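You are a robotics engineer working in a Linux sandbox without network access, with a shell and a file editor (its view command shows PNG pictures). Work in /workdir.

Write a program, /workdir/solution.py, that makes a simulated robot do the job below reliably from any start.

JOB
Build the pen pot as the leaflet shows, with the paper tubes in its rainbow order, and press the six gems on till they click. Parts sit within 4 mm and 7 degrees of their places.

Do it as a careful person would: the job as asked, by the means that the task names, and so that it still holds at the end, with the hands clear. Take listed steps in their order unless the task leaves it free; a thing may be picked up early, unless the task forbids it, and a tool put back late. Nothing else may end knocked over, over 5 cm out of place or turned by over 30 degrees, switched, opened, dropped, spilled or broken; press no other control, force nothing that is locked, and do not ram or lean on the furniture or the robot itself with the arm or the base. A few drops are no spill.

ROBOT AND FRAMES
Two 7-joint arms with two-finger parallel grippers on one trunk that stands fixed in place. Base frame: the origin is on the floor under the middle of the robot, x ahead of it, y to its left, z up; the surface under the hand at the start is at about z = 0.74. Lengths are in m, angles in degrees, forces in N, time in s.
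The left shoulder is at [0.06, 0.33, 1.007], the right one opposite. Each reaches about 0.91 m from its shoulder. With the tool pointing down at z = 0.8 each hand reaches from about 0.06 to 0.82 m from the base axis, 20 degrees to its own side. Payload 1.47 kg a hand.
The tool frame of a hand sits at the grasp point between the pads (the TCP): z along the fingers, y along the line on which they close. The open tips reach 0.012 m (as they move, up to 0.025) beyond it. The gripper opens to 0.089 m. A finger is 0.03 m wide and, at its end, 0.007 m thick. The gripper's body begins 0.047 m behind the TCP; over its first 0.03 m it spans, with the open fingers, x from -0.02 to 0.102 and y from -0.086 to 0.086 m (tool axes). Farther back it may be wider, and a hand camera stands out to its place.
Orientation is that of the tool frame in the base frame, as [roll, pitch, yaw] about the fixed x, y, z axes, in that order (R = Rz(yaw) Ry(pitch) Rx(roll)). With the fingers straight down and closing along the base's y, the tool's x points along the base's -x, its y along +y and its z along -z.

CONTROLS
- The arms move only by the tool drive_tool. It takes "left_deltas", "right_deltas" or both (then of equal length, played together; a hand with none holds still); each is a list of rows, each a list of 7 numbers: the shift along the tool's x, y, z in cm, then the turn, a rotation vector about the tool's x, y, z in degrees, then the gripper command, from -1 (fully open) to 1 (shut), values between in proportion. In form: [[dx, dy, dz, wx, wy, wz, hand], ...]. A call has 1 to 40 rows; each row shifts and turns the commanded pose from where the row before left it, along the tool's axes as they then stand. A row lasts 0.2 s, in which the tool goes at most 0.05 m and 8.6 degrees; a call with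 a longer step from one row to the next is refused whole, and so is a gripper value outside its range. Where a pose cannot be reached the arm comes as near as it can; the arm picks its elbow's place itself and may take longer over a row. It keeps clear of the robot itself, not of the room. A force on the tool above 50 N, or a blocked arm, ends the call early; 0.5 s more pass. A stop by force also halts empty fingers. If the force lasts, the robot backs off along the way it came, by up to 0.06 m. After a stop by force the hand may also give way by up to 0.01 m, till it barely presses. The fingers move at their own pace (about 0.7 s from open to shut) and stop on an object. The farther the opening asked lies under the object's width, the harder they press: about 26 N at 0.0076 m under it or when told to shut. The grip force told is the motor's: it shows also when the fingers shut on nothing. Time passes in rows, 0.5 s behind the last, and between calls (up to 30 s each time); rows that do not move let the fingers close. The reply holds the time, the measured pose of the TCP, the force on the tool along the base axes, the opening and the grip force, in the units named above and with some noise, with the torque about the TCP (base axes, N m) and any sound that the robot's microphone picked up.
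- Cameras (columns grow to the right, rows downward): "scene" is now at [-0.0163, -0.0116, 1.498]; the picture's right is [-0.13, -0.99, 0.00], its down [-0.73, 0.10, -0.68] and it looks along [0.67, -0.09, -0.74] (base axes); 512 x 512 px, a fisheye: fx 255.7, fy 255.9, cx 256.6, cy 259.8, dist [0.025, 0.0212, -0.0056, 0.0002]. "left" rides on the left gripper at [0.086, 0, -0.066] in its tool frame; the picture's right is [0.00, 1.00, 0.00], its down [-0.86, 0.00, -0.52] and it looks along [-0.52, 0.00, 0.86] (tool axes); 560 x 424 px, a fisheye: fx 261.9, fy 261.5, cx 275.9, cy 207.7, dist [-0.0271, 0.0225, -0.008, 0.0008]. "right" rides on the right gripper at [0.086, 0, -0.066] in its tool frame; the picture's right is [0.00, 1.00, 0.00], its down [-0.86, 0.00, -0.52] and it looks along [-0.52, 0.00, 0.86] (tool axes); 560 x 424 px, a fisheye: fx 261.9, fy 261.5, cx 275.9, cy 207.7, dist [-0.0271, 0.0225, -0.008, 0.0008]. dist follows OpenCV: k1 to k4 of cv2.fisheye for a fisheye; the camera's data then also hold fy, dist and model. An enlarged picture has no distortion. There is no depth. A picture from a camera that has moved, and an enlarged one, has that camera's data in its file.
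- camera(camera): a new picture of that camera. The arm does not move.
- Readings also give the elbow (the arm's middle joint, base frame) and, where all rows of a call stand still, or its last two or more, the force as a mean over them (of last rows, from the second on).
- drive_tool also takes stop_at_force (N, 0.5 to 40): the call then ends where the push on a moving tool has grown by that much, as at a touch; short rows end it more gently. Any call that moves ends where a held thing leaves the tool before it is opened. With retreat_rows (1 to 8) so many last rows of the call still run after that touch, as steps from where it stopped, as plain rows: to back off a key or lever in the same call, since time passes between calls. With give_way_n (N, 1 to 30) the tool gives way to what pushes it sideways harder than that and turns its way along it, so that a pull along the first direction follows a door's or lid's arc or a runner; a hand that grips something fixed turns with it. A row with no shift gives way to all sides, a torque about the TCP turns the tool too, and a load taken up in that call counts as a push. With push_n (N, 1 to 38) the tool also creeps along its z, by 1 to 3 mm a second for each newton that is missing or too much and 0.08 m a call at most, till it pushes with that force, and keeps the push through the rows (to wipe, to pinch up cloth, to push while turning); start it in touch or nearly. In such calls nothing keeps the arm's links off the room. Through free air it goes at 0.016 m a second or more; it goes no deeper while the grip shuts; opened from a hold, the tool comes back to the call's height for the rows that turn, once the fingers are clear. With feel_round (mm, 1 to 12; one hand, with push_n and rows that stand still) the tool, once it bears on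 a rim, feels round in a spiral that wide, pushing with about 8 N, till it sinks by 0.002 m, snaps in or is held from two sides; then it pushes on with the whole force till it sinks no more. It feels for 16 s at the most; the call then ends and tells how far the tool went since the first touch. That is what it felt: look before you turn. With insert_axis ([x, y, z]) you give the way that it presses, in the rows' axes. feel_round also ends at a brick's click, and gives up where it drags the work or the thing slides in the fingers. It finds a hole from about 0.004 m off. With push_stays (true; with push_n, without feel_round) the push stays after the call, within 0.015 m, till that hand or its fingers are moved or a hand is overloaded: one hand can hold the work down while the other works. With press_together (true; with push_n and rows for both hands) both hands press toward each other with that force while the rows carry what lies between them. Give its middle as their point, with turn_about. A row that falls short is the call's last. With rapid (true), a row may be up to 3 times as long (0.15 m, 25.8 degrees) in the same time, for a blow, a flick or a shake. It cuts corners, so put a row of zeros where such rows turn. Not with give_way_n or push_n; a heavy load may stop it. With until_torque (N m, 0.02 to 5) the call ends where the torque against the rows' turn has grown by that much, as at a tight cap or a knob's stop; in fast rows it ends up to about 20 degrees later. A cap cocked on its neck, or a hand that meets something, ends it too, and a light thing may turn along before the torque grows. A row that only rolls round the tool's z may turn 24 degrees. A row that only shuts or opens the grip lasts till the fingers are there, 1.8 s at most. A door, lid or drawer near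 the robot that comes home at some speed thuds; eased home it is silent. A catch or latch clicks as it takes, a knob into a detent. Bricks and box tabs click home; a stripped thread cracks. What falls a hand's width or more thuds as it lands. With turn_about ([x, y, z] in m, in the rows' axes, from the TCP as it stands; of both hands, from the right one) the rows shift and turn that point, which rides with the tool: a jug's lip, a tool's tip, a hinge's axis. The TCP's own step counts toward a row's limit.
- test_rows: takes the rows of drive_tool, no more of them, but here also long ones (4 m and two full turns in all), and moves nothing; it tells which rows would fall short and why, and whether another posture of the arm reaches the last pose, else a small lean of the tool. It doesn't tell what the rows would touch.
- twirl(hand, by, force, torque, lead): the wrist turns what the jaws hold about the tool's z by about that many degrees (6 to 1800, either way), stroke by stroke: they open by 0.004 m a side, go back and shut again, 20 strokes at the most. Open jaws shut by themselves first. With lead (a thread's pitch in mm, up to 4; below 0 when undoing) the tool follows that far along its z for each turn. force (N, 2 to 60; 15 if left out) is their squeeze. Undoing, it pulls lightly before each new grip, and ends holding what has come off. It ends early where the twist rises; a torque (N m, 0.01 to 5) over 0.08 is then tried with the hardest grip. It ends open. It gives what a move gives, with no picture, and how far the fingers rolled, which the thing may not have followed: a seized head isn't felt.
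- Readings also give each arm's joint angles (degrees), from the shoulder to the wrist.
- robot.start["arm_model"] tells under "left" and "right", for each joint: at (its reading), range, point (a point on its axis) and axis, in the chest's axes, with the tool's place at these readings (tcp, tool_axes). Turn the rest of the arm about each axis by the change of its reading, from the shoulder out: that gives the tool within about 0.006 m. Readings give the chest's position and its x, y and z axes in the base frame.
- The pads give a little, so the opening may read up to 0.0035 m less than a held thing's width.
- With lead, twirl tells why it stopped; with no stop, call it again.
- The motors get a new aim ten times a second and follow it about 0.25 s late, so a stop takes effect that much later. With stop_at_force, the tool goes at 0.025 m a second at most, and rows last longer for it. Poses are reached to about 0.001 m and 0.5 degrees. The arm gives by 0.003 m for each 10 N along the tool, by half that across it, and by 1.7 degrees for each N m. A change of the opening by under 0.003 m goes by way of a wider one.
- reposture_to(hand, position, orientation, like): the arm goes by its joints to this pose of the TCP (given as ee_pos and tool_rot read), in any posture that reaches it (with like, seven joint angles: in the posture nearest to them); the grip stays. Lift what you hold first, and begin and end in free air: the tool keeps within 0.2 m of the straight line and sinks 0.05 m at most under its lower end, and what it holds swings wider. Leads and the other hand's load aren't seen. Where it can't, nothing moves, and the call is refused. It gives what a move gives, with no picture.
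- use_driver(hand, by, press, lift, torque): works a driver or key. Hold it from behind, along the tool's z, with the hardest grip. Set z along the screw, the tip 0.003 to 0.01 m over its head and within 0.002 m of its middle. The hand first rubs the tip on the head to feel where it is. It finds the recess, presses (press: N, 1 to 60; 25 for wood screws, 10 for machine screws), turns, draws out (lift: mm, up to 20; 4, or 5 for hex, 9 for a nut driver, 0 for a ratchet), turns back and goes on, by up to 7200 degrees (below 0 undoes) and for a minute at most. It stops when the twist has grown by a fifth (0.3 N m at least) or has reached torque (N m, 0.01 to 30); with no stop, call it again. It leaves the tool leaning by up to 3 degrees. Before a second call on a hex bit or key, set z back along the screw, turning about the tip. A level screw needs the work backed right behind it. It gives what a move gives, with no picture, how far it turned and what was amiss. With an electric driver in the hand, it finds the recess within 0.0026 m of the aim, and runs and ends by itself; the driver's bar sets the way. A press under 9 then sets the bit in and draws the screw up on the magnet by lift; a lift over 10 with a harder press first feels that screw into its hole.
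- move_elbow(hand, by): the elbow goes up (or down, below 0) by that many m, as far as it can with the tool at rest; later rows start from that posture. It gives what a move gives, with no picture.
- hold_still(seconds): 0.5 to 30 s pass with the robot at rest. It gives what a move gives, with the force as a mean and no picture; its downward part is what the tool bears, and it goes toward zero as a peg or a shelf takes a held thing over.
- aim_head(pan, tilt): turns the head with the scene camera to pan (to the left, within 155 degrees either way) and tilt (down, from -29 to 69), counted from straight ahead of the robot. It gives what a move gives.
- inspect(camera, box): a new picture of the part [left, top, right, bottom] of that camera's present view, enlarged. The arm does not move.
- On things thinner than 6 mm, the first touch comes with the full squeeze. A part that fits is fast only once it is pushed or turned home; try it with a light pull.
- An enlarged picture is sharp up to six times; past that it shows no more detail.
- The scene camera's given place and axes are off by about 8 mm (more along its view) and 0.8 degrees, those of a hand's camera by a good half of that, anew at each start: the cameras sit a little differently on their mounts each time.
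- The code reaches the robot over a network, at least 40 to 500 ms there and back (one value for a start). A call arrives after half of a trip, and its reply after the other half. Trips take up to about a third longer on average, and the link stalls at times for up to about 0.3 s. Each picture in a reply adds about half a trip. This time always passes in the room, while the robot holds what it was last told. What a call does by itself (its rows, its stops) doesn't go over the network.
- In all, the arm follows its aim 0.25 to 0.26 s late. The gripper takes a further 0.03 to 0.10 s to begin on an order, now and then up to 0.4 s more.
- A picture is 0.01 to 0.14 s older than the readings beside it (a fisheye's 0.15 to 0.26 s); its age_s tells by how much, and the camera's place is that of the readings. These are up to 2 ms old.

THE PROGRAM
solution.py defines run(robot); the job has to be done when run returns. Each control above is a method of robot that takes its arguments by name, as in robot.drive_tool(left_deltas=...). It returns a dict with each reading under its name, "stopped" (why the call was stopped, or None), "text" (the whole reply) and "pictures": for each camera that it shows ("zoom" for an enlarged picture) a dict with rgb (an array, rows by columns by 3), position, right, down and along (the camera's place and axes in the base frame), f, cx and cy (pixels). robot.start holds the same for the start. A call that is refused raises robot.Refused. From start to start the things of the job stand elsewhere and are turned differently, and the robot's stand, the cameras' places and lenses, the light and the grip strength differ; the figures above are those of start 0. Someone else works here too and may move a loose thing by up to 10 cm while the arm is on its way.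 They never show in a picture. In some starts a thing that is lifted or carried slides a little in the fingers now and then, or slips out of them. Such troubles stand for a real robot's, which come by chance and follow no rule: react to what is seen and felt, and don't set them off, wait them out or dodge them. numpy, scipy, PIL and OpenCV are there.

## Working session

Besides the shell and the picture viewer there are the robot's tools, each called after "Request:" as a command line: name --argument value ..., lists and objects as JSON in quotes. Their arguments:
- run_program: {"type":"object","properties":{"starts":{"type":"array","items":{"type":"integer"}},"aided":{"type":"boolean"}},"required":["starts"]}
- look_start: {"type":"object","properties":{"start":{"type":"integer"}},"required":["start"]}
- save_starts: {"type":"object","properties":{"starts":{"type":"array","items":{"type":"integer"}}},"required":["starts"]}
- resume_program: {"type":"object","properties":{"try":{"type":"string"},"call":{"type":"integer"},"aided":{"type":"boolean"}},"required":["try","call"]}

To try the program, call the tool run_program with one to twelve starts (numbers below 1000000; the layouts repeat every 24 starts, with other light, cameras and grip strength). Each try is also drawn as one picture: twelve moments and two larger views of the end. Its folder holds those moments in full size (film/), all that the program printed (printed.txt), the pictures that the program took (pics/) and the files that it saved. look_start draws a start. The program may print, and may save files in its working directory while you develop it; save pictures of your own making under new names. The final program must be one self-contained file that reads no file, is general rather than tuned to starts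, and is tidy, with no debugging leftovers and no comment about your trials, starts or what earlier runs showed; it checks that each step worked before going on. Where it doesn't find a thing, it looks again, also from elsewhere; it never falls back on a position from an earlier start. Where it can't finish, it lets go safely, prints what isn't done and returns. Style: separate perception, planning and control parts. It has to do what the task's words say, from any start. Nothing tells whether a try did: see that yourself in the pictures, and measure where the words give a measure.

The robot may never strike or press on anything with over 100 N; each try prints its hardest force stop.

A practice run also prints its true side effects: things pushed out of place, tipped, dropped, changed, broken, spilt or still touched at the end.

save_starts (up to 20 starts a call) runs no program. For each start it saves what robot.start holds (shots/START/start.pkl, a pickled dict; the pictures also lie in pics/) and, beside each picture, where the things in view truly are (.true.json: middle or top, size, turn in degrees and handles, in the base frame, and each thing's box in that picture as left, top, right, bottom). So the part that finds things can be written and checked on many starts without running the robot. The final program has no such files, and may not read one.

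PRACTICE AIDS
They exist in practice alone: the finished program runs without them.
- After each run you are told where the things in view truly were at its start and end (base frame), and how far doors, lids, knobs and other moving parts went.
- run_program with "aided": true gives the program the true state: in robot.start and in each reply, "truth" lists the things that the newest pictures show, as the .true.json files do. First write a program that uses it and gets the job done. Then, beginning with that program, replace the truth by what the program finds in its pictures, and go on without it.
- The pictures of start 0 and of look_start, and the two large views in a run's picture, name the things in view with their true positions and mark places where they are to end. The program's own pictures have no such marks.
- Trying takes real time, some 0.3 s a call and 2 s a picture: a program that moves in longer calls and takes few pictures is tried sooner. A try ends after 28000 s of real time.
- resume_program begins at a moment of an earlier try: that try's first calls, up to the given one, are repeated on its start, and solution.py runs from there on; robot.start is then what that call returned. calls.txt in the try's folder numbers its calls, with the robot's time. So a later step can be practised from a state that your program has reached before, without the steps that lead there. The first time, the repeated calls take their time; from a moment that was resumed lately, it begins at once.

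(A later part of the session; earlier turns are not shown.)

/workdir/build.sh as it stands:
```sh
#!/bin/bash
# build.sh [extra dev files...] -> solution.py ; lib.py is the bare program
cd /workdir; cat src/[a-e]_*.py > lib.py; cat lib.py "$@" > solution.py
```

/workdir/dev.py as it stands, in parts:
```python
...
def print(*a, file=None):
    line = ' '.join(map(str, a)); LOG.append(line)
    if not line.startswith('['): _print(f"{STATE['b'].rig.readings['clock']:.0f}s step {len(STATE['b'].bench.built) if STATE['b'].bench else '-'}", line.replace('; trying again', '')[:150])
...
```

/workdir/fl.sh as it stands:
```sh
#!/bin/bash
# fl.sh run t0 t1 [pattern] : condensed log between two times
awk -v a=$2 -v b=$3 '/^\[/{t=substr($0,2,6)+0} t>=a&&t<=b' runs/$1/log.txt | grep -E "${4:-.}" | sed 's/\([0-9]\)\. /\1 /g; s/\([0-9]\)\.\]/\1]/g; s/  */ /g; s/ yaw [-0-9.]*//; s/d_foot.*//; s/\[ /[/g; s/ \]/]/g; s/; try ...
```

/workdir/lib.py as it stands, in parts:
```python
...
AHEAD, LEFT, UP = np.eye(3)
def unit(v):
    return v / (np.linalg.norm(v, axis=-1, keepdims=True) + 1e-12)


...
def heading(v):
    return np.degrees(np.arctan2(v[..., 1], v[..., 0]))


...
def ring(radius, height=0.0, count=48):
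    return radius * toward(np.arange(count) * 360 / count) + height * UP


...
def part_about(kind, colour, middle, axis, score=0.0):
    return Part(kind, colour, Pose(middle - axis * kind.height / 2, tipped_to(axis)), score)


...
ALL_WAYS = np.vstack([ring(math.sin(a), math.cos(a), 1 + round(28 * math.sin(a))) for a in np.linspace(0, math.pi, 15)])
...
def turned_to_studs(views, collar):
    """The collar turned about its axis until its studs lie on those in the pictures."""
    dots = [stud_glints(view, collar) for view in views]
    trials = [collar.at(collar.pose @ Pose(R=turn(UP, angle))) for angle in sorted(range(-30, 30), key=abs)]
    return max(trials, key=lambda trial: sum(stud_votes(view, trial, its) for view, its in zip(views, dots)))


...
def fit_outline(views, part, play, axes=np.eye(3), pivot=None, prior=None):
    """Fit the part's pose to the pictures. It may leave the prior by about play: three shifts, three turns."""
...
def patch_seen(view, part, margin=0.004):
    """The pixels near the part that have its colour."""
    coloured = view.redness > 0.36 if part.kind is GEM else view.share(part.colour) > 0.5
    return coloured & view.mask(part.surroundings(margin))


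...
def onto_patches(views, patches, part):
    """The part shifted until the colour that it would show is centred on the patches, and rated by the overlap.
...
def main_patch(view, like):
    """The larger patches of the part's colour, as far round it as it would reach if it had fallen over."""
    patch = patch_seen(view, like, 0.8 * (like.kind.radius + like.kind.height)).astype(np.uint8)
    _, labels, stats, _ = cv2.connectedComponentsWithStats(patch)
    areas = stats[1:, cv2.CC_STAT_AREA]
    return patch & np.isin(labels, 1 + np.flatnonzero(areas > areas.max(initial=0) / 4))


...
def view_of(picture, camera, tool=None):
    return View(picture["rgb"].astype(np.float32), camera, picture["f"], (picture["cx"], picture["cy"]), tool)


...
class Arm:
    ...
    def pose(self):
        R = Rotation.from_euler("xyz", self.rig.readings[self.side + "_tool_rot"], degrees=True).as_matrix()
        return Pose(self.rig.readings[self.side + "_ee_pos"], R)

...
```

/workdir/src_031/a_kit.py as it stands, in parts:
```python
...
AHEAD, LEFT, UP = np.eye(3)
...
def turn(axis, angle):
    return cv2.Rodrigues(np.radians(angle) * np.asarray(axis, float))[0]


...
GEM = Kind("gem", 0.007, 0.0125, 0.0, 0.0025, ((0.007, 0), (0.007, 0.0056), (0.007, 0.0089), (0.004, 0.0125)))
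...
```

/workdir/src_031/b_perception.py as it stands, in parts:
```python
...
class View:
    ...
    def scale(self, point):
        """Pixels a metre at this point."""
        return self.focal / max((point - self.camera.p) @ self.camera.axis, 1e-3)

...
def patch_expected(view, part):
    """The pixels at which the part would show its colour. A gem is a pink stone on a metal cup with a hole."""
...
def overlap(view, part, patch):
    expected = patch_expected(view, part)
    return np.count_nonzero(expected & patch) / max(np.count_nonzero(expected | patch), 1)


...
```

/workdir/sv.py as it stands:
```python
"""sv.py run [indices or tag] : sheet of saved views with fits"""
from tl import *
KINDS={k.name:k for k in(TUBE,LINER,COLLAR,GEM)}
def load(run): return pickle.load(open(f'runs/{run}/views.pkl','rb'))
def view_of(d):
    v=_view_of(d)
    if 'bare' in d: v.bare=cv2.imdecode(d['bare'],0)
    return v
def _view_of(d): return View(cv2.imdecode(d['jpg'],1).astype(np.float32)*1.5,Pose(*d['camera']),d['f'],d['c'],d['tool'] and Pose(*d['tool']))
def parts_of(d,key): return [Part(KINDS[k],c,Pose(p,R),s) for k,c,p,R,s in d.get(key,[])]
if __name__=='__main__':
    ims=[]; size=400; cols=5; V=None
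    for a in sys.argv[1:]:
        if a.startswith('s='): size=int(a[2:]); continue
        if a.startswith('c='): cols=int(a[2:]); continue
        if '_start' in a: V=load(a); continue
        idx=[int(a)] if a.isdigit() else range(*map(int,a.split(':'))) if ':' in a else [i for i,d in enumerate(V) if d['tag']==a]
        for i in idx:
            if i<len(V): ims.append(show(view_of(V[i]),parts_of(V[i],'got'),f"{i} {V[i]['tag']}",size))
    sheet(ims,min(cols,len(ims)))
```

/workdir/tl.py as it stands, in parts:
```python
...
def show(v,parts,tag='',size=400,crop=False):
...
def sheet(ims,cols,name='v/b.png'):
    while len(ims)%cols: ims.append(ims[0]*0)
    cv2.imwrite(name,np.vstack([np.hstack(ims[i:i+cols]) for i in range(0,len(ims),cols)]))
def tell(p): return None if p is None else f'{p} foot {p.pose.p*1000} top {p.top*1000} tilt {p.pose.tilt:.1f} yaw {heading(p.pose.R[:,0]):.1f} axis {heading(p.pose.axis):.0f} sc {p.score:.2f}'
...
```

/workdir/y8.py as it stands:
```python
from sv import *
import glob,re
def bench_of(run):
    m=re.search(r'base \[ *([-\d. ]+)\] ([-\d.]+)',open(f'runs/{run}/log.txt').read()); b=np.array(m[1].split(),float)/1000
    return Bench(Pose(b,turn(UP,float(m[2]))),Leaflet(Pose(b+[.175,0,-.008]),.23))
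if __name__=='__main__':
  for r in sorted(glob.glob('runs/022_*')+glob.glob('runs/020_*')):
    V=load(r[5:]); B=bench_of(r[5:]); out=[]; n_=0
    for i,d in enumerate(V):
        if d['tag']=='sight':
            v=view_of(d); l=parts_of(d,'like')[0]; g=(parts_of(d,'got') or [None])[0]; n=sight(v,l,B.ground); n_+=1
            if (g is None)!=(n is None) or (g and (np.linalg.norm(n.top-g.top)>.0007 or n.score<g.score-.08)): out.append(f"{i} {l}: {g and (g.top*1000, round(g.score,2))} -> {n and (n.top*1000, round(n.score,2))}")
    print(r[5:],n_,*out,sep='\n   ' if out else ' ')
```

View /workdir/v/b.png

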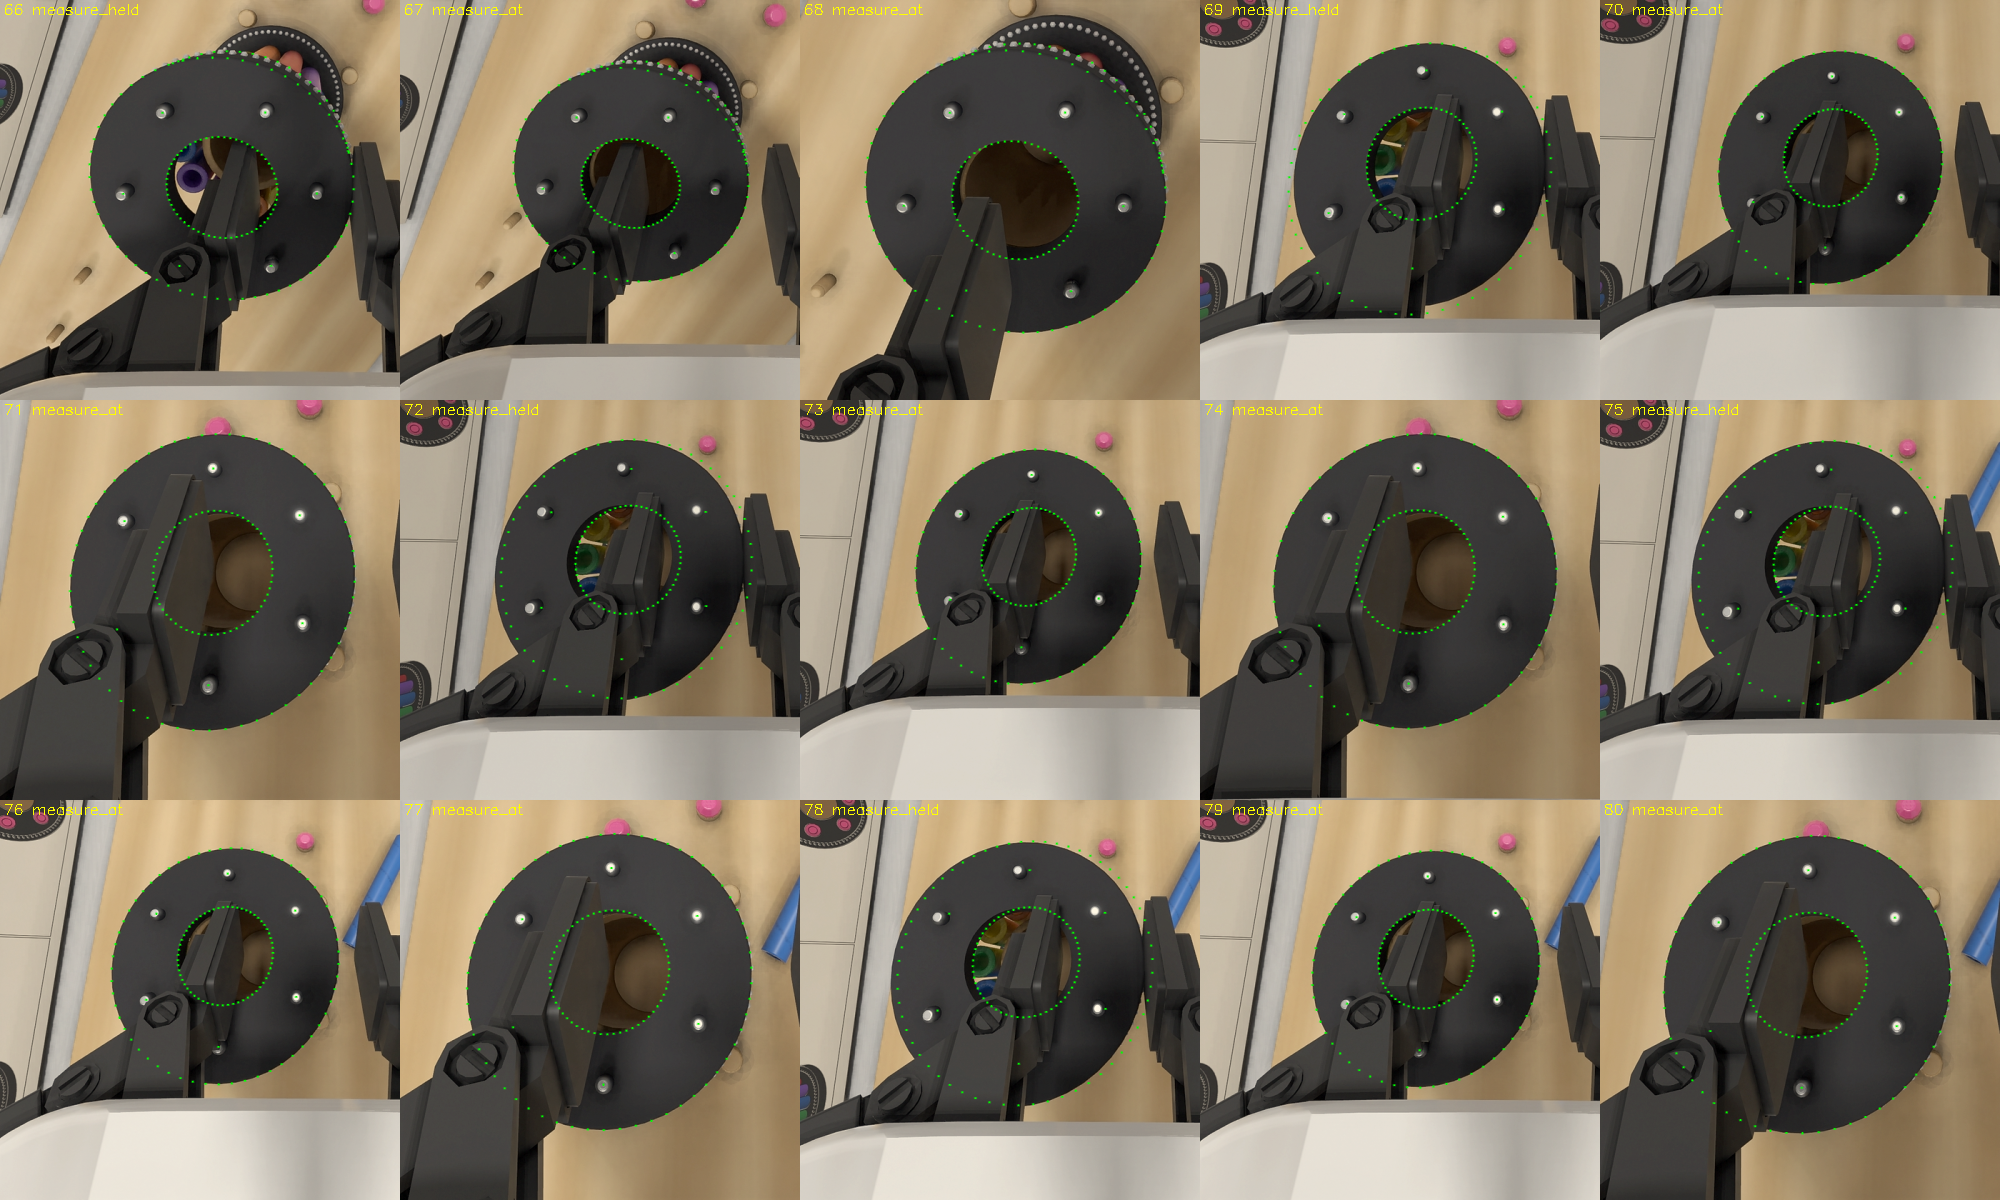

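```bash
cd /workdir && ./fl.sh 031_start79 800 1000 | head -60; echo; ./fl.sh 031_start80 0 5000 "gem|plan|notice" | head -70
```

```text
[802 #420] v97 held gem foot[547 -87 896] top[547 -87 909] tilt 1.0 sc 0.83 d_top[0 0.1 -0] 
[802 #421] v98 fit_outline collar foot[546 -55.6 844] top[546 -55.6 863] tilt 0.9 sc 0.93 d_top[0.1 0.1 0.1] 
[806 #422] guarded from [1.4 0 24.2] to [0.4 -0.1 -1] F [-0.6, -0.3, 0.4] twist 3
[814 #427] >> ['heard: snap', ' 11 (right hand): touch
[814 #427] guarded from [0.7 0.3 14.6] to [-0 -0.3 8.8] F [-1.3, 0.6, 2.0] twist 3
[817 #430] v99 at gem foot[546 -86.8 864] top[546 -86.6 876] tilt 1.1 sc 0.88 d_top[0.2 0.5 0.8] 
[817 #430] STEP 15 gem foot[670 -378 748] top[670 -378 760] tilt 0.0 sc 1.00
[830 #433] v100 notice 5 
[830 #433] plan 0.0s picks 223 right cost 0.4 tool tilt 6 twist 35 direct
[834 #435] v101 sight gem foot[670 -378 748] top[670 -378 760] tilt 0.0 sc 0.96 d_top[-1.1 -0.1 0] 
[842 #439] took right twist 35 lean 6 open 0.0145 direct
[846 #440] >> ['heard: thud', ' 16 (right hand): the held thing left the tool; the commanded']
the gem slipped out of the fingers
[855 #444] !! travel off 5.5 elbow gap 338
[862 #453] v102 notice 4 
[862 #453] STEP 15 gem foot[323 -123 740] top[323 -123 752] tilt 0.0 sc 1.00
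[877 #455] v103 notice 4 
[877 #455] plan 0.0s picks 504 right cost 2.0 tool tilt 6 twist -37 direct
[883 #457] v104 sight gem foot[327 -123 740] top[327 -123 752] tilt 0.0 sc 0.93 d_top[-0.7 0.4 0] 
[890 #461] took right twist -38 lean -6 open 0.0142 direct
[894 #463] v105 held gem foot[572 -70.7 897] top[572 -70.7 909] tilt 0.8 sc 0.83 d_top[0.1 0.1 0.1] 
[894 #464] v106 fit_outline collar foot[546 -55.1 844] top[546 -55 863] tilt 0.7 sc 0.77 d_top[0.2 0.5 0.1] 
[898 #465] guarded from [-1 0.1 24.5] to [-0.3 0.2 0.5] F [0.1, 0.8, 0.0] twist 3
[907 #470] >> ['heard: snap', ' 13 (right hand): touch
[907 #470] guarded from [-0.4 0.3 15] to [-0.7 1.2 8.4] F [0.2, -0.2, 0.4] twist 3
[910 #473] v107 at gem foot[573 -69.5 864] top[573 -69.3 876] tilt 0.6 sc 0.89 d_top[0.3 1.5 0.5] 
[910 #473] STEP 16 gem foot[526 -144 748] top[526 -144 760] tilt 0.0 sc 0.65
[919 #475] v108 notice 3 
[919 #475] plan 0.0s picks 45 right cost 3.8 tool tilt 36 twist 99 direct
[923 #477] v109 sight gem foot[526 -143 748] top[526 -143 760] tilt 0.0 sc 0.80 d_top[0 0.3 0] 
[930 #480] took right twist 99 lean 36 open 0.0144 direct
[933 #482] v110 held gem foot[576 -40.4 897] top[576 -40.5 909] tilt 0.6 sc 0.78 d_top[-0.1 -0.2 0.2] 
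[933 #483] v111 fit_outline collar foot[545 -54.5 844] top[545 -54.5 863] tilt 0.7 sc 0.64 d_top[-0.7 0.6 -0] 
[937 #484] guarded from [3.7 -2.2 24.7] to [-1.9 -1.6 2.1] F [0.1, 0.2, -0.1] twist 61
[946 #489] >> ['heard: snap', ' 12 (right hand): touch
[946 #489] guarded from [-0.5 -0.5 14.7] to [1.6 0.6 8.7] F [-0.5, -0.2, 1.2] twist 61
[949 #492] v112 at gem foot[573 -38.6 864] top[573 -38.4 876] tilt 1.2 sc 0.83 d_top[1.2 -0.2 0.2] 
[949 #492] STEP 17 gem foot[624 -87.9 748] top[624 -87.9 760] tilt 0.0 sc 0.95
[954 #494] v113 notice 3 NEW gem[600 -62.7]:0.31 
[954 #494] plan 0.0s picks 17 right cost 5.6 tool tilt 36 twist 82 direct
[958 #496] v114 sight gem foot[624 -87.8 748] top[624 -87.8 760] tilt 0.0 sc 0.76 d_top[-0.5 -0.4 0] 
[964 #499] took right twist 82 lean 36 open 0.0145 direct
[967 #501] v115 held gem foot[546 -23.2 896] top[546 -23.2 908] tilt 0.3 sc 0.72 d_top[0 -0.1 0.3] 
[967 #502] v116 fit_outline collar foot[547 -54.4 844] top[546 -54.4 863] tilt 0.7 sc 0.54 d_top[1.4 0.1 0] 
[971 #503] guarded from [0.1 -0.3 23.8] to [-0.2 -0.8 -0.8] F [0.2, 0.1, 0.1] twist 103
[980 #508] >> ['heard: snap', ' 12 (right hand): touch
[980 #508] guarded from [0.6 0.4 15.3] to [0.8 1.9 8.8] F [0.3, 0.8, 0.8] twist 103
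[983 #511] v117 at gem foot[545 -21.9 863] top[546 -21.7 876] tilt 0.9 sc 0.75 d_top[-0 1.2 0.4] 
[983 #511] STEP 18 gem foot[600 -62.7 748] top[600 -62.7 760] tilt 0.0 sc 0.31
[991 #513] v118 notice 2 
[991 #513] plan 0.0s picks 0 None

[8.0 #8] v0 notice 20 
[50.0 #31] v11 notice 20 
[60.5 #34] v12 notice 20 
[60.5 #34] plan 0.0s picks 329 right cost 0.0 tool tilt 6 twist 7 direct
[86.4 #50] v16 notice 18 GONE gem[499 -262]:0.68
[86.4 #50] plan 0.0s picks 443 right cost 0.0 tool tilt 6 twist 4 direct
[113 #67] v20 notice 17 NEW yellow tube[550 -154]:0.81 purple tube[551 -208]:0.73 GONE yellow tube[541 -159]:0.79 purple tube[546 -220]:0.88
[113 #67] plan 0.0s picks 353 right cost 0.2 tool tilt 6 twist -5 direct
[117 #69] plan 0.0s picks 353 right cost 0.3 tool tilt 12 twist -5 direct
[144 #86] v25 notice 16 
[144 #86] plan 0.0s picks 292 right cost 0.1 tool tilt 12 twist 13 direct
[179 #110] v30 notice 15 
[179 #110] plan 0.0s picks 275 right cost 0.1 tool tilt 12 twist 19 direct
[216 #136] v36 notice 15 NEW purple tube[539 -224]:1.00 gem[460 -275]:0.79 gem[489 -265]:0.27 GONE purple tube[551 -208]:0.73 gem[468 -276]:0.71
[216 #136] plan 0.0s picks 304 right cost 0.1 tool tilt 12 twist 18 direct
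[247 #155] v40 notice 14 NEW orange tube[609 250]:1.00 yellow tube[611 187]:0.75 blue tube[609 316]:1.00 GONE orange tube[602 246]:0.93 yellow tube[602 182]:0.90 blue tub
[247 #155] plan 0.0s picks 292 left cost 0.0 tool tilt 6 twist -6 direct
[275 #174] v44 notice 13 
[275 #174] plan 0.0s picks 264 left cost 0.0 tool tilt 6 twist -7 direct
[302 #192] v48 notice 12 
[302 #192] plan 0.0s picks 279 left cost 0.0 tool tilt 6 twist -15 direct
[327 #208] v52 notice 11 
[327 #208] plan 0.0s picks 331 left cost 0.0 tool tilt 6 twist -13 direct
[356 #227] v56 notice 10 
[356 #227] plan 0.0s picks 246 left cost 0.1 tool tilt 6 twist -28 direct
[389 #250] v61 notice 9 
[389 #250] plan 0.0s picks 262 left cost 0.1 tool tilt 6 twist -28 direct
[415 #266] v65 notice 8 NEW liner[441 289]:0.94 GONE liner[432 283]:0.88
[415 #266] plan 0.0s picks 290 left cost 0.3 tool tilt 0 twist -24 direct
[442 #283] v69 notice 7 
[442 #283] plan 0.0s picks 655 left cost 1.7 tool tilt 0 twist 12 direct
[445 #285] plan 0.1s picks 701 left cost 1.9 tool tilt 0 twist 20 direct
[542 #360] STEP 14 gem foot[579 -176 748] top[579 -176 760] tilt 0.0 sc 0.98
[560 #365] v89 notice 6 
[560 #365] plan 0.0s picks 305 right cost 0.3 tool tilt 6 twist -1 direct
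[564 #367] v90 sight gem foot[578 -177 748] top[578 -177 760] tilt 0.0 sc 0.87 d_top[-0.6 -0.7 0] 
[572 #373] v91 held gem foot[545 14.7 899] top[544 14.6 912] tilt 1.0 sc 0.86 d_top[-0.4 -0.4 0.1] 
[585 #383] v93 at gem foot[547 15.2 864] top[547 15.3 876] tilt 0.4 sc 0.88 d_top[1.4 0.8 0.8] 
[585 #383] STEP 15 gem foot[644 -25 748] top[644 -25 760] tilt 0.0 sc 1.00
[596 #386] v94 notice 4 GONE gem[698 -192]:0.18
[596 #386] plan 0.0s picks 148 right cost 0.4 tool tilt 12 twist 17 direct
[600 #389] v95 sight gem foot[644 -26.3 748] top[644 -26.3 760] tilt 0.0 sc 0.94 d_top[-0.3 -1.5 0] 
[607 #393] v96 held gem foot[570 31.8 898] top[570 31.7 911] tilt 0.7 sc 0.84 d_top[-0 -0.4 0.1] 
[620 #403] v98 at gem foot[574 31.7 864] top[573 31.6 877] tilt 0.5 sc 0.93 d_top[0.5 0.3 0.8] 
[620 #403] STEP 16 gem foot[460 -275 748] top[460 -275 760] tilt 0.0 sc 0.79
[629 #405] v99 notice 3 
[629 #405] plan 0.0s picks 288 right cost 1.2 tool tilt 0 twist 22 direct
[632 #407] v100 sight gem foot[459 -277 748] top[459 -277 760] tilt 0.0 sc 0.87 d_top[-0.7 -1.2 -0] 
[643 #413] v101 held gem foot[570 64.7 896] top[570 64.5 908] tilt 1.0 sc 0.84 d_top[0.2 -0.5 0.2] 
[651 #419] v103 held gem foot[571 62.4 897] top[571 62.2 910] tilt 0.7 sc 0.82 d_top[0 0 0.1] 
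[662 #428] v105 at gem foot[571 65 864] top[571 65 877] tilt 0.3 sc 0.86 d_top[0.2 2 0.5] 
[662 #428] STEP 17 gem foot[491 -263 748] top[491 -263 760] tilt 0.0 sc 0.97
[671 #430] v106 notice 2 
[671 #430] plan 0.0s picks 289 right cost 1.2 tool tilt 0 twist 21 direct
[674 #432] v107 sight gem foot[491 -264 748] top[491 -264 760] tilt 0.0 sc 0.93 d_top[-0.7 -1.4 0] 
[685 #438] v108 held gem foot[542 76 899] top[541 76.1 911] tilt 0.7 sc 0.84 d_top[-0.3 -0 -0] 
[695 #446] v110 held gem foot[544 81.7 898] top[544 81.7 910] tilt 0.6 sc 0.84 d_top[-0.1 0 -0.1] 
[707 #456] v112 at gem foot[545 76.9 864] top[544 76.8 876] tilt 0.6 sc 0.88 d_top[0.9 -1.5 0.6] 
[707 #456] STEP 18 gem foot[525 -45.4 748] top[525 -45.4 760] tilt 0.0 sc 0.91
[717 #461] v113 notice 1 
[717 #461] plan 0.0s picks 60 left cost 3.1 tool tilt 18 twist -51 direct
[722 #464] v114 sight gem foot[525 -46.2 748] top[525 -46.2 760] tilt 0.0 sc 0.93 d_top[-0.3 0 0] 
[731 #469] v115 held gem foot[517 60.2 897] top[517 60.3 910] tilt 0.6 sc 0.85 d_top[0.1 -0.1 0.1] 
[744 #479] v117 at gem foot[517 60.8 863] top[518 60.8 876] tilt 0.3 sc 0.89 d_top[0.1 -0.2 0.4] 
[750 #487] v118 notice 1 
[750 #487] STEP 19 gem foot[702 -188 740] top[702 -188 752] tilt 0.0 sc 0.33
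[755 #489] v119 notice 1 
[755 #489] plan 0.0s picks 0 None
the gem is not where it was seen
[787 #511] v123 notice 0 
```

```bash
cd /workdir && ./fl.sh 031_start79 985 1100 | head -20; echo; ./fl.sh 031_start80 748 900 | head -30; python sv.py 031_start79 118:124 031_start80 119:123 s=400 c=5
```

```text
[991 #513] v118 notice 2 
[991 #513] plan 0.0s picks 0 None
[1004 #519] v121 fallen x3 gem foot[606 -56.7 754] top[596 -64.8 754] tilt 89.3 sc 0.92 d_top[-4.4 -2.1 -5.7] 
[1004 #519] plan 0.0s picks 0 None
there is no room to take the gem
[1032 #532] v122 notice 2 
[1032 #532] STEP 18 gem foot[339 -248 740] top[339 -248 752] tilt 0.0 sc 1.00
[1038 #534] v123 notice 2 
[1038 #534] plan 0.0s picks 54 right cost 8.7 tool tilt 24 twist -16 direct
[1042 #536] v124 sight gem foot[343 -247 740] top[343 -247 752] tilt 0.0 sc 0.83 d_top[-0.8 -0 0] 
[1048 #539] took right twist -16 lean -24 open 0.0139 direct
[1052 #541] v125 held gem foot[522 -41.3 899] top[522 -41.4 912] tilt 0.4 sc 0.90 d_top[0.1 0.1 0.1] 
[1052 #542] v126 fit_outline collar foot[547 -53 844] top[547 -53 863] tilt 0.5 sc 0.83 d_top[0.1 1.4 -0.1] 
[1056 #543] guarded from [2.9 -3.3 27.4] to [-1.3 -0.6 2.2] F [0.3, -0.5, 0.6] twist -18
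[1063 #547] >> ['heard: snap', ' 11 (right hand): touch
[1063 #547] guarded from [-0.3 -0 15.1] to [0.8 0.3 9.3] F [-0.6, -0.6, 0.9] twist -17
[1066 #550] v127 at gem foot[518 -38.8 863] top[518 -38.6 876] tilt 1.2 sc 0.91 d_top[-0.8 -0.6 0.6] 
[1066 #550] STEP 19 gem foot[606 -56.7 754] top[596 -64.8 754] tilt 89.3 sc 0.92
[1071 #553] v128 notice 1 
[1084 #559] v131 fallen x3 gem foot[606 -56.7 754] top[596 -64.7 755] tilt 89.5 sc 0.91 d_top[0.1 0 0.1] 

[750 #487] v118 notice 1 
[750 #487] STEP 19 gem foot[702 -188 740] top[702 -188 752] tilt 0.0 sc 0.33
[755 #489] v119 notice 1 
[755 #489] plan 0.0s picks 0 None
[768 #497] v122 fallen x3 None 
the gem is not where it was seen
[787 #511] v123 notice 0 
[789 #516] v124 notice 0 
[792 #518] v125 notice 0 
[795 #520] v126 notice 0 
[798 #522] v127 notice 0 
[801 #525] v128 notice 0 
[808 #530] v129 notice 0 
[811 #532] v130 notice 0 
[815 #535] v131 notice 0 
[817 #537] v132 notice 0 
[825 #542] v133 notice 1 
[825 #542] STEP 19 gem foot[700 -195 740] top[700 -195 752] tilt 0.0 sc 0.26
[828 #544] v134 notice 1 
[828 #544] plan 0.0s picks 0 None
[839 #550] v137 fallen x3 None 
the gem is not where it was seen
[857 #563] v138 notice 0 
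[858 #568] v139 notice 0 
[862 #570] v140 notice 0 
[865 #572] v141 notice 0 
[867 #573] !! travel off 5.2 elbow gap 245
[867 #574] v142 notice 0 
[870 #576] v143 notice 0 
[876 #581] v144 notice 0 
```

View /workdir/v/b.png

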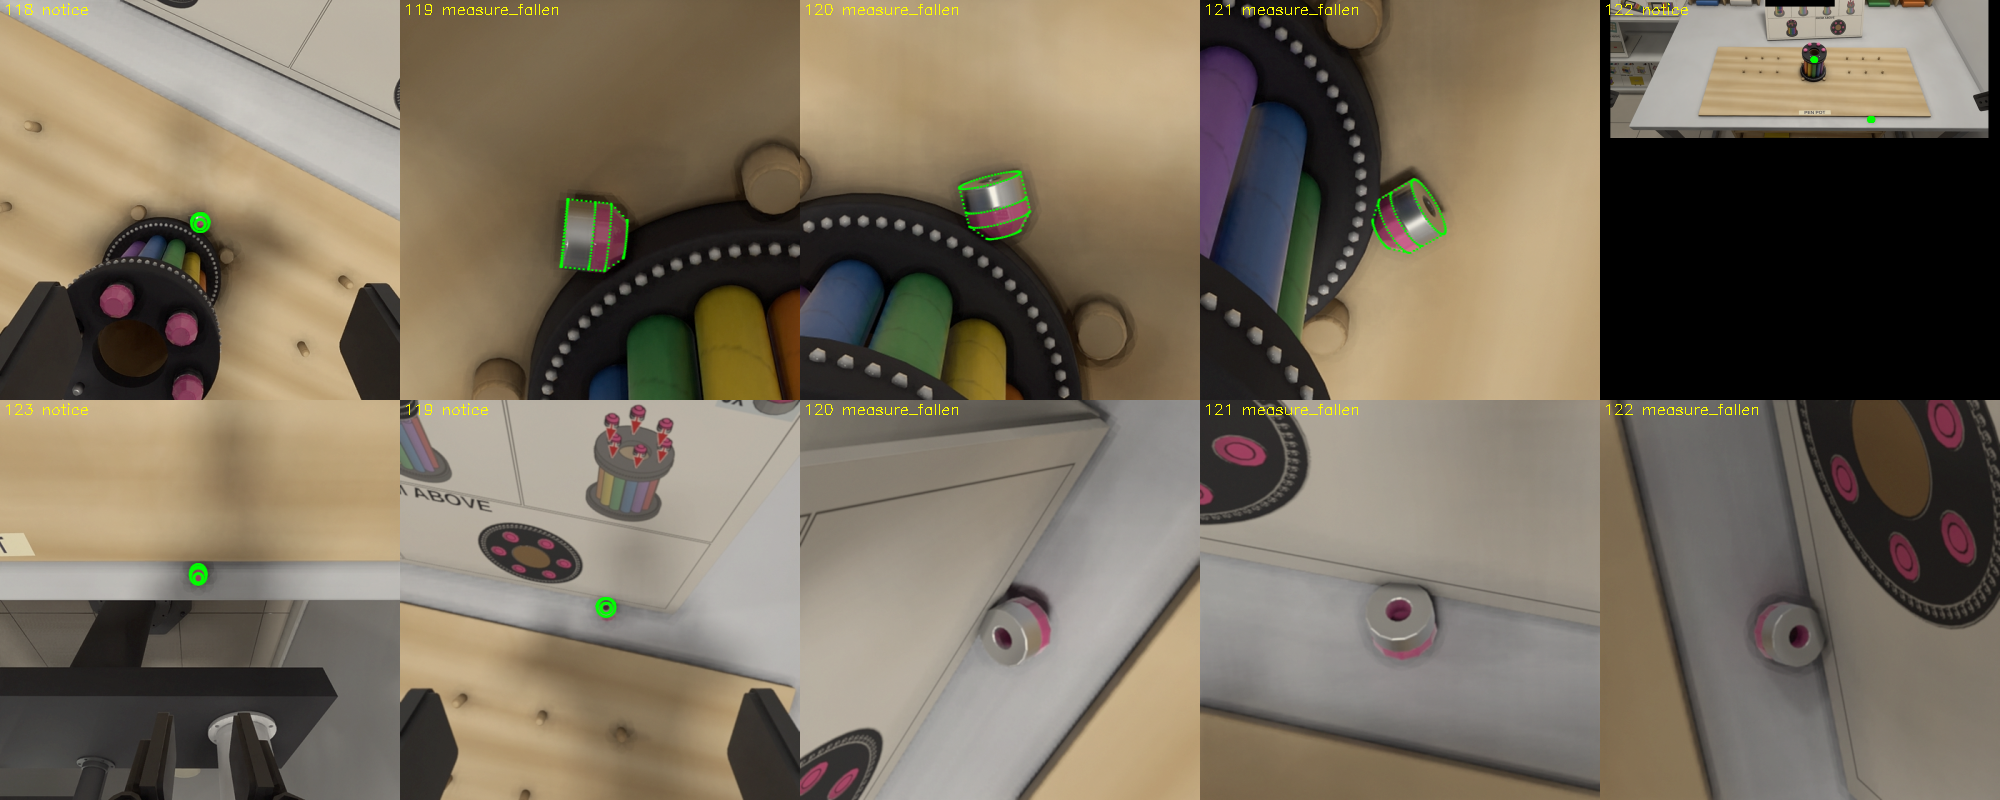

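```bash
cd /workdir && ./build.sh && cat tl.py | head -40; cat z8.py; cat > a1.py <<'EOF'
from sv import *
import lib
V=load(sys.argv[1]); i0=int(sys.argv[2])
views=[view_of(V[i]) for i in range(i0,i0+3)]; like=parts_of(V[i0],'like')[0]
print(like.middle*1000, like.pose.tilt)
kind, parts, patches = like.kind, [like], [main_patch(view, like) for view in views]
print([p.sum() for p in patches])
ims=[]
for v,p in zip(views,patches):
    w=copy(v); w.rgb=v.rgb.copy(); w.rgb[p>0]=(0,0,255); w.rgb[v.bare==0]*=.5; ims.append(show(w,[],'p',400))
for margin, spread in ((0.015, 0), (0.006, 0.1), (0.003, 0.04)):
    axes = [(part, unit(part.pose(way) - part.pose.p)) for part in parts for way in (UP, *ring(spread, 1, 8))]
    trials = [part_about(kind, like.colour, part.middle, axis) for part, axis in (axes if spread else product(parts, ALL_WAYS))]
    parts = sorted((onto_patches(views, patches, trial) for trial in trials), key=lambda part: -part.score)[:4]
    print([(p.middle*1000, round(p.pose.tilt), round(heading(p.pose.axis)), round(p.score,2)) for p in parts])
    patches = [patch_seen(view, parts[0], margin) for view in views]
fits = [fit_outline(views, turned_to_studs(views, part), [0.003] * 3 + [5] * 3) for part in parts]
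print([(p.middle*1000, round(p.pose.tilt), round(heading(p.pose.axis)), round(p.score,2)) for p in fits])
for v in views: ims.append(show(v,[max(fits,key=lambda f:f.score)],'f',400))
sheet(ims,3)
EOF
python a1.py 031_start80 120
```

```text
from lib import *
import pickle,time,sys
np.set_printoptions(precision=1,suppress=True,linewidth=170)
def asview(z,g=1): return View(z['rgb'].astype(np.float32)*np.float32(g),Pose(z['position'],np.stack([z['right'],z['down'],z['along']],1)),z['f'],(z['cx'],z['cy']),Pose(z['tcp'],z['R']) if 'tcp' in z else None)
def show(v,parts,tag='',size=400,crop=False):
    im=(255*(v.rgb.clip(0,255)/255)**.8).astype(np.uint8)[:,:,::-1].copy(); k=size/max(im.shape[:2])
    im=cv2.resize(im,None,fx=k,fy=k,interpolation=cv2.INTER_AREA if k<1 else cv2.INTER_CUBIC)
    for p in parts:
        if p is None: continue
        pts=outline(v,p)[0]
        if p.kind is COLLAR: pts=np.vstack([pts,STUD_GLINTS])
        for q in v.project(p.pose(pts)): cv2.circle(im,tuple(np.round(((q+.5)*k-.5)*16).astype(int).clip(-30000,30000)),8,(0,255,0),-1,cv2.LINE_AA,4)
    out=np.zeros((size,size,3),np.uint8); out[:im.shape[0],:im.shape[1]]=im[:size,:size]
    cv2.putText(out,str(tag),(3,14),0,.5,(0,255,255),1); return out
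def sheet(ims,cols,name='v/b.png'):
    while len(ims)%cols: ims.append(ims[0]*0)
    cv2.imwrite(name,np.vstack([np.hstack(ims[i:i+cols]) for i in range(0,len(ims),cols)]))
def tell(p): return None if p is None else f'{p} foot {p.pose.p*1000} top {p.top*1000} tilt {p.pose.tilt:.1f} yaw {heading(p.pose.R[:,0]):.1f} axis {heading(p.pose.axis):.0f} sc {p.score:.2f}'
def scatter(x,y,c,title,size=430):
    im=np.full((size,size,3),255,np.uint8); n=lambda v:(v-v.min())/(np.ptp(v)+1e-9)
    col=cv2.applyColorMap((n(c)*255).astype(np.uint8)[:,None],cv2.COLORMAP_JET)[:,0]
    for a,b,k in zip(n(x),n(y),col): cv2.circle(im,(int(10+a*(size-20)),int(size-10-b*(size-55))),2,tuple(map(int,k)),-1)
    cv2.putText(im,title,(3,14),0,.45,(0,0,0)); cv2.putText(im,f'x {x.min():.3g}..{x.max():.3g} y {y.min():.3g}..{y.max():.3g} c {c.min():.3g}..{c.max():.3g}',(3,32),0,.42,(0,0,0)); return im
from y8 import *
ims=[]
for r in sys.argv[1:]:
    V=load(r); i=0; B=bench_of(r)
    try: S=pickle.load(open(f'runs/{r}/states.pkl','rb')); d=S[min(S)]; L=Leaflet(Pose(*d['leaf'][:2]).shifted(.006*UP*(r<'026')),d['leaf'][2])
    except FileNotFoundError: L=None
    for e in V[12:40]:
        if L and e['tag']=='notice' and e['tool']: L=measure_leaflet(view_of(e),L)
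    while i<len(V):
        d=V[i]; j=i+1
        if d['tag']=='measure_fallen':
            while j<len(V) and V[j]['tag']==d['tag'] and V[j]['n']==d['n']: j+=1
            vs=[view_of(e).without([L.corners] if L else []) for e in V[i:j]]; l=parts_of(d,'like')[0]; g=(parts_of(d,'got') or [None])[0]
            t=time.process_time(); n=measure_fallen(vs,l)
            s=lambda p:p and f'{p.middle*1000} tilt {p.pose.tilt:.0f} hd {heading(p.pose.axis):.0f} sc {p.score:.2f}'
            print(r,i,l,s(g),'->',s(n),f'{time.process_time()-t:.1f}s')
        i=j
[ 707.  -191.1  746.7] 0.00011459665254114654
[np.uint64(1267), np.uint64(1474), np.uint64(1087)]
[(array([ 702.4, -193.8,  743.9]), 51, 157, np.float64(0.24)), (array([ 702.6, -193.4,  744.1]), 51, 172, np.float64(0.24)), (array([ 702. , -193.6,  744. ]), 39, 160, np.float64(0.24)), (array([ 701.6, -192.1,  743.4]), 51, -110, np.float64(0.24))]
[(array([ 702.4, -193.6,  744. ]), 48, 166, np.float64(0.24)), (array([ 702.4, -193.5,  744. ]), 46, 171, np.float64(0.24)), (array([ 702.2, -193.6,  744. ]), 44, 163, np.float64(0.24)), (array([ 702.2, -193.7,  743.9]), 44, 157, np.float64(0.24))]
[(array([ 702.4, -193.4,  744.1]), 46, 171, np.float64(0.24)), (array([ 702.4, -193.5,  744. ]), 48, 169, np.float64(0.24)), (array([ 702.3, -193.5,  744. ]), 44, 168, np.float64(0.24)), (array([ 702.4, -193.6,  744. ]), 48, 166, np.float64(0.24))]
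[(array([ 703. , -192.7,  745.6]), 53, 176, np.float64(0.49)), (array([ 702.9, -192.8,  745.5]), 53, 174, np.float64(0.5)), (array([ 702.9, -192.8,  745.4]), 52, 174, np.float64(0.5)), (array([ 702.8, -192.9,  745.4]), 53, 171, np.float64(0.49))]
```

View /workdir/v/b.png

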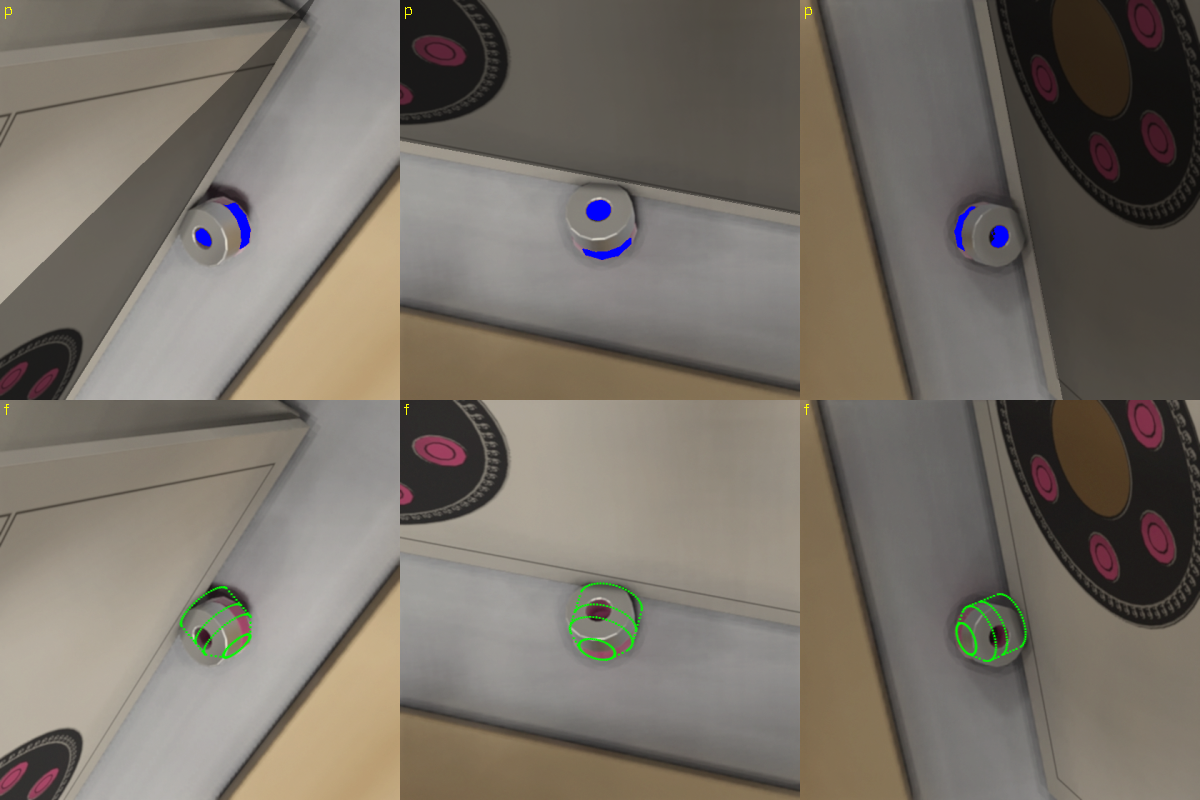

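```bash
cd /workdir && cat > a2.py <<'EOF'
from sv import *
V=load(sys.argv[1]); i0=int(sys.argv[2])
views=[view_of(V[i]) for i in range(i0,i0+3)]; like=parts_of(V[i0],'like')[0]
patches=[main_patch(view, like) for view in views]
best=[]
for t in (135,145,155):
  for h in (160,180,200):
    ax=turn(UP,h)@turn(LEFT,t)@UP
    for z in (.745,.747):
      p=part_about(GEM,'pink',np.array([.703,-.193,z]),ax); f=fit_outline(views,p,[.003]*3+[5]*3); f=fit_outline(views,f,[.003]*3+[5]*3); best.append(f)
f=max(best,key=lambda f:f.score); print(tell(f),f.middle*1000,[round(overlap(v,f,p),2) for v,p in zip(views,patches)])
g=onto_patches(views,patches,f); print(g.middle*1000,g.score)
ims=[]
for v,p in zip(views,patches):
    w=copy(v); w.rgb=v.rgb.copy(); e=patch_expected(v,f)>0; w.rgb[e]=(0,255,0); w.rgb[p>0]=(0,0,255); w.rgb[e&(p>0)]=(0,255,255); ims.append(show(w,[],'p',400))
for v in views: ims.append(show(v,[f],'f',400))
for v in views:
    w=copy(v); w.rgb=np.dstack([v.redness*400]*3); ims.append(show(w,[],'red',400))
sheet(ims,3); print(views[0].rgb.shape, views[0].scale(f.middle))
EOF
python a2.py 031_start80 120; cat y8.py | head -20; grep -l "measure_fallen" runs/0[23]*/log.txt | tr '\n' ' '
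```

```text
gem foot [ 706.3 -191.1  751.7] top [ 699.8 -194.2  741.5] tilt 144.8 yaw -135.4 axis -154 sc 0.85 [ 703.1 -192.7  746.6] [np.float64(0.53), np.float64(0.46), np.float64(0.44)]
[ 705.  -191.6  750.6] 0.10792596913235426
(560, 560, 3) 5929.475759292098
from sv import *
import glob,re
def bench_of(run):
    m=re.search(r'base \[ *([-\d. ]+)\] ([-\d.]+)',open(f'runs/{run}/log.txt').read()); b=np.array(m[1].split(),float)/1000
    return Bench(Pose(b,turn(UP,float(m[2]))),Leaflet(Pose(b+[.175,0,-.008]),.23))
if __name__=='__main__':
  for r in sorted(glob.glob('runs/022_*')+glob.glob('runs/020_*')):
    V=load(r[5:]); B=bench_of(r[5:]); out=[]; n_=0
    for i,d in enumerate(V):
        if d['tag']=='sight':
            v=view_of(d); l=parts_of(d,'like')[0]; g=(parts_of(d,'got') or [None])[0]; n=sight(v,l,B.ground); n_+=1
            if (g is None)!=(n is None) or (g and (np.linalg.norm(n.top-g.top)>.0007 or n.score<g.score-.08)): out.append(f"{i} {l}: {g and (g.top*1000, round(g.score,2))} -> {n and (n.top*1000, round(n.score,2))}")
    print(r[5:],n_,*out,sep='\n   ' if out else ' ')
runs/022_start11/log.txt runs/022_start4/log.txt runs/023_start1/log.txt runs/023_start3/log.txt runs/023_start7/log.txt runs/023_start8/log.txt runs/025_start10/log.txt runs/025_start31/log.txt runs/025_start32/log.txt runs/025_start9/log.txt runs/028_start1/log.txt runs/028_start7/log.txt runs/028_start8/log.txt runs/028_start9/log.txt runs/029_start49/log.txt runs/029_start53/log.txt runs/029_start54/log.txt runs/029_start56/log.txt runs/029_start59/log.txt runs/031_start76/log.txt runs/031_start77/log.txt runs/031_start79/log.txt runs/031_start80/log.txt runs/031_start82/log.txt runs/031_start83/log.txt 
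```

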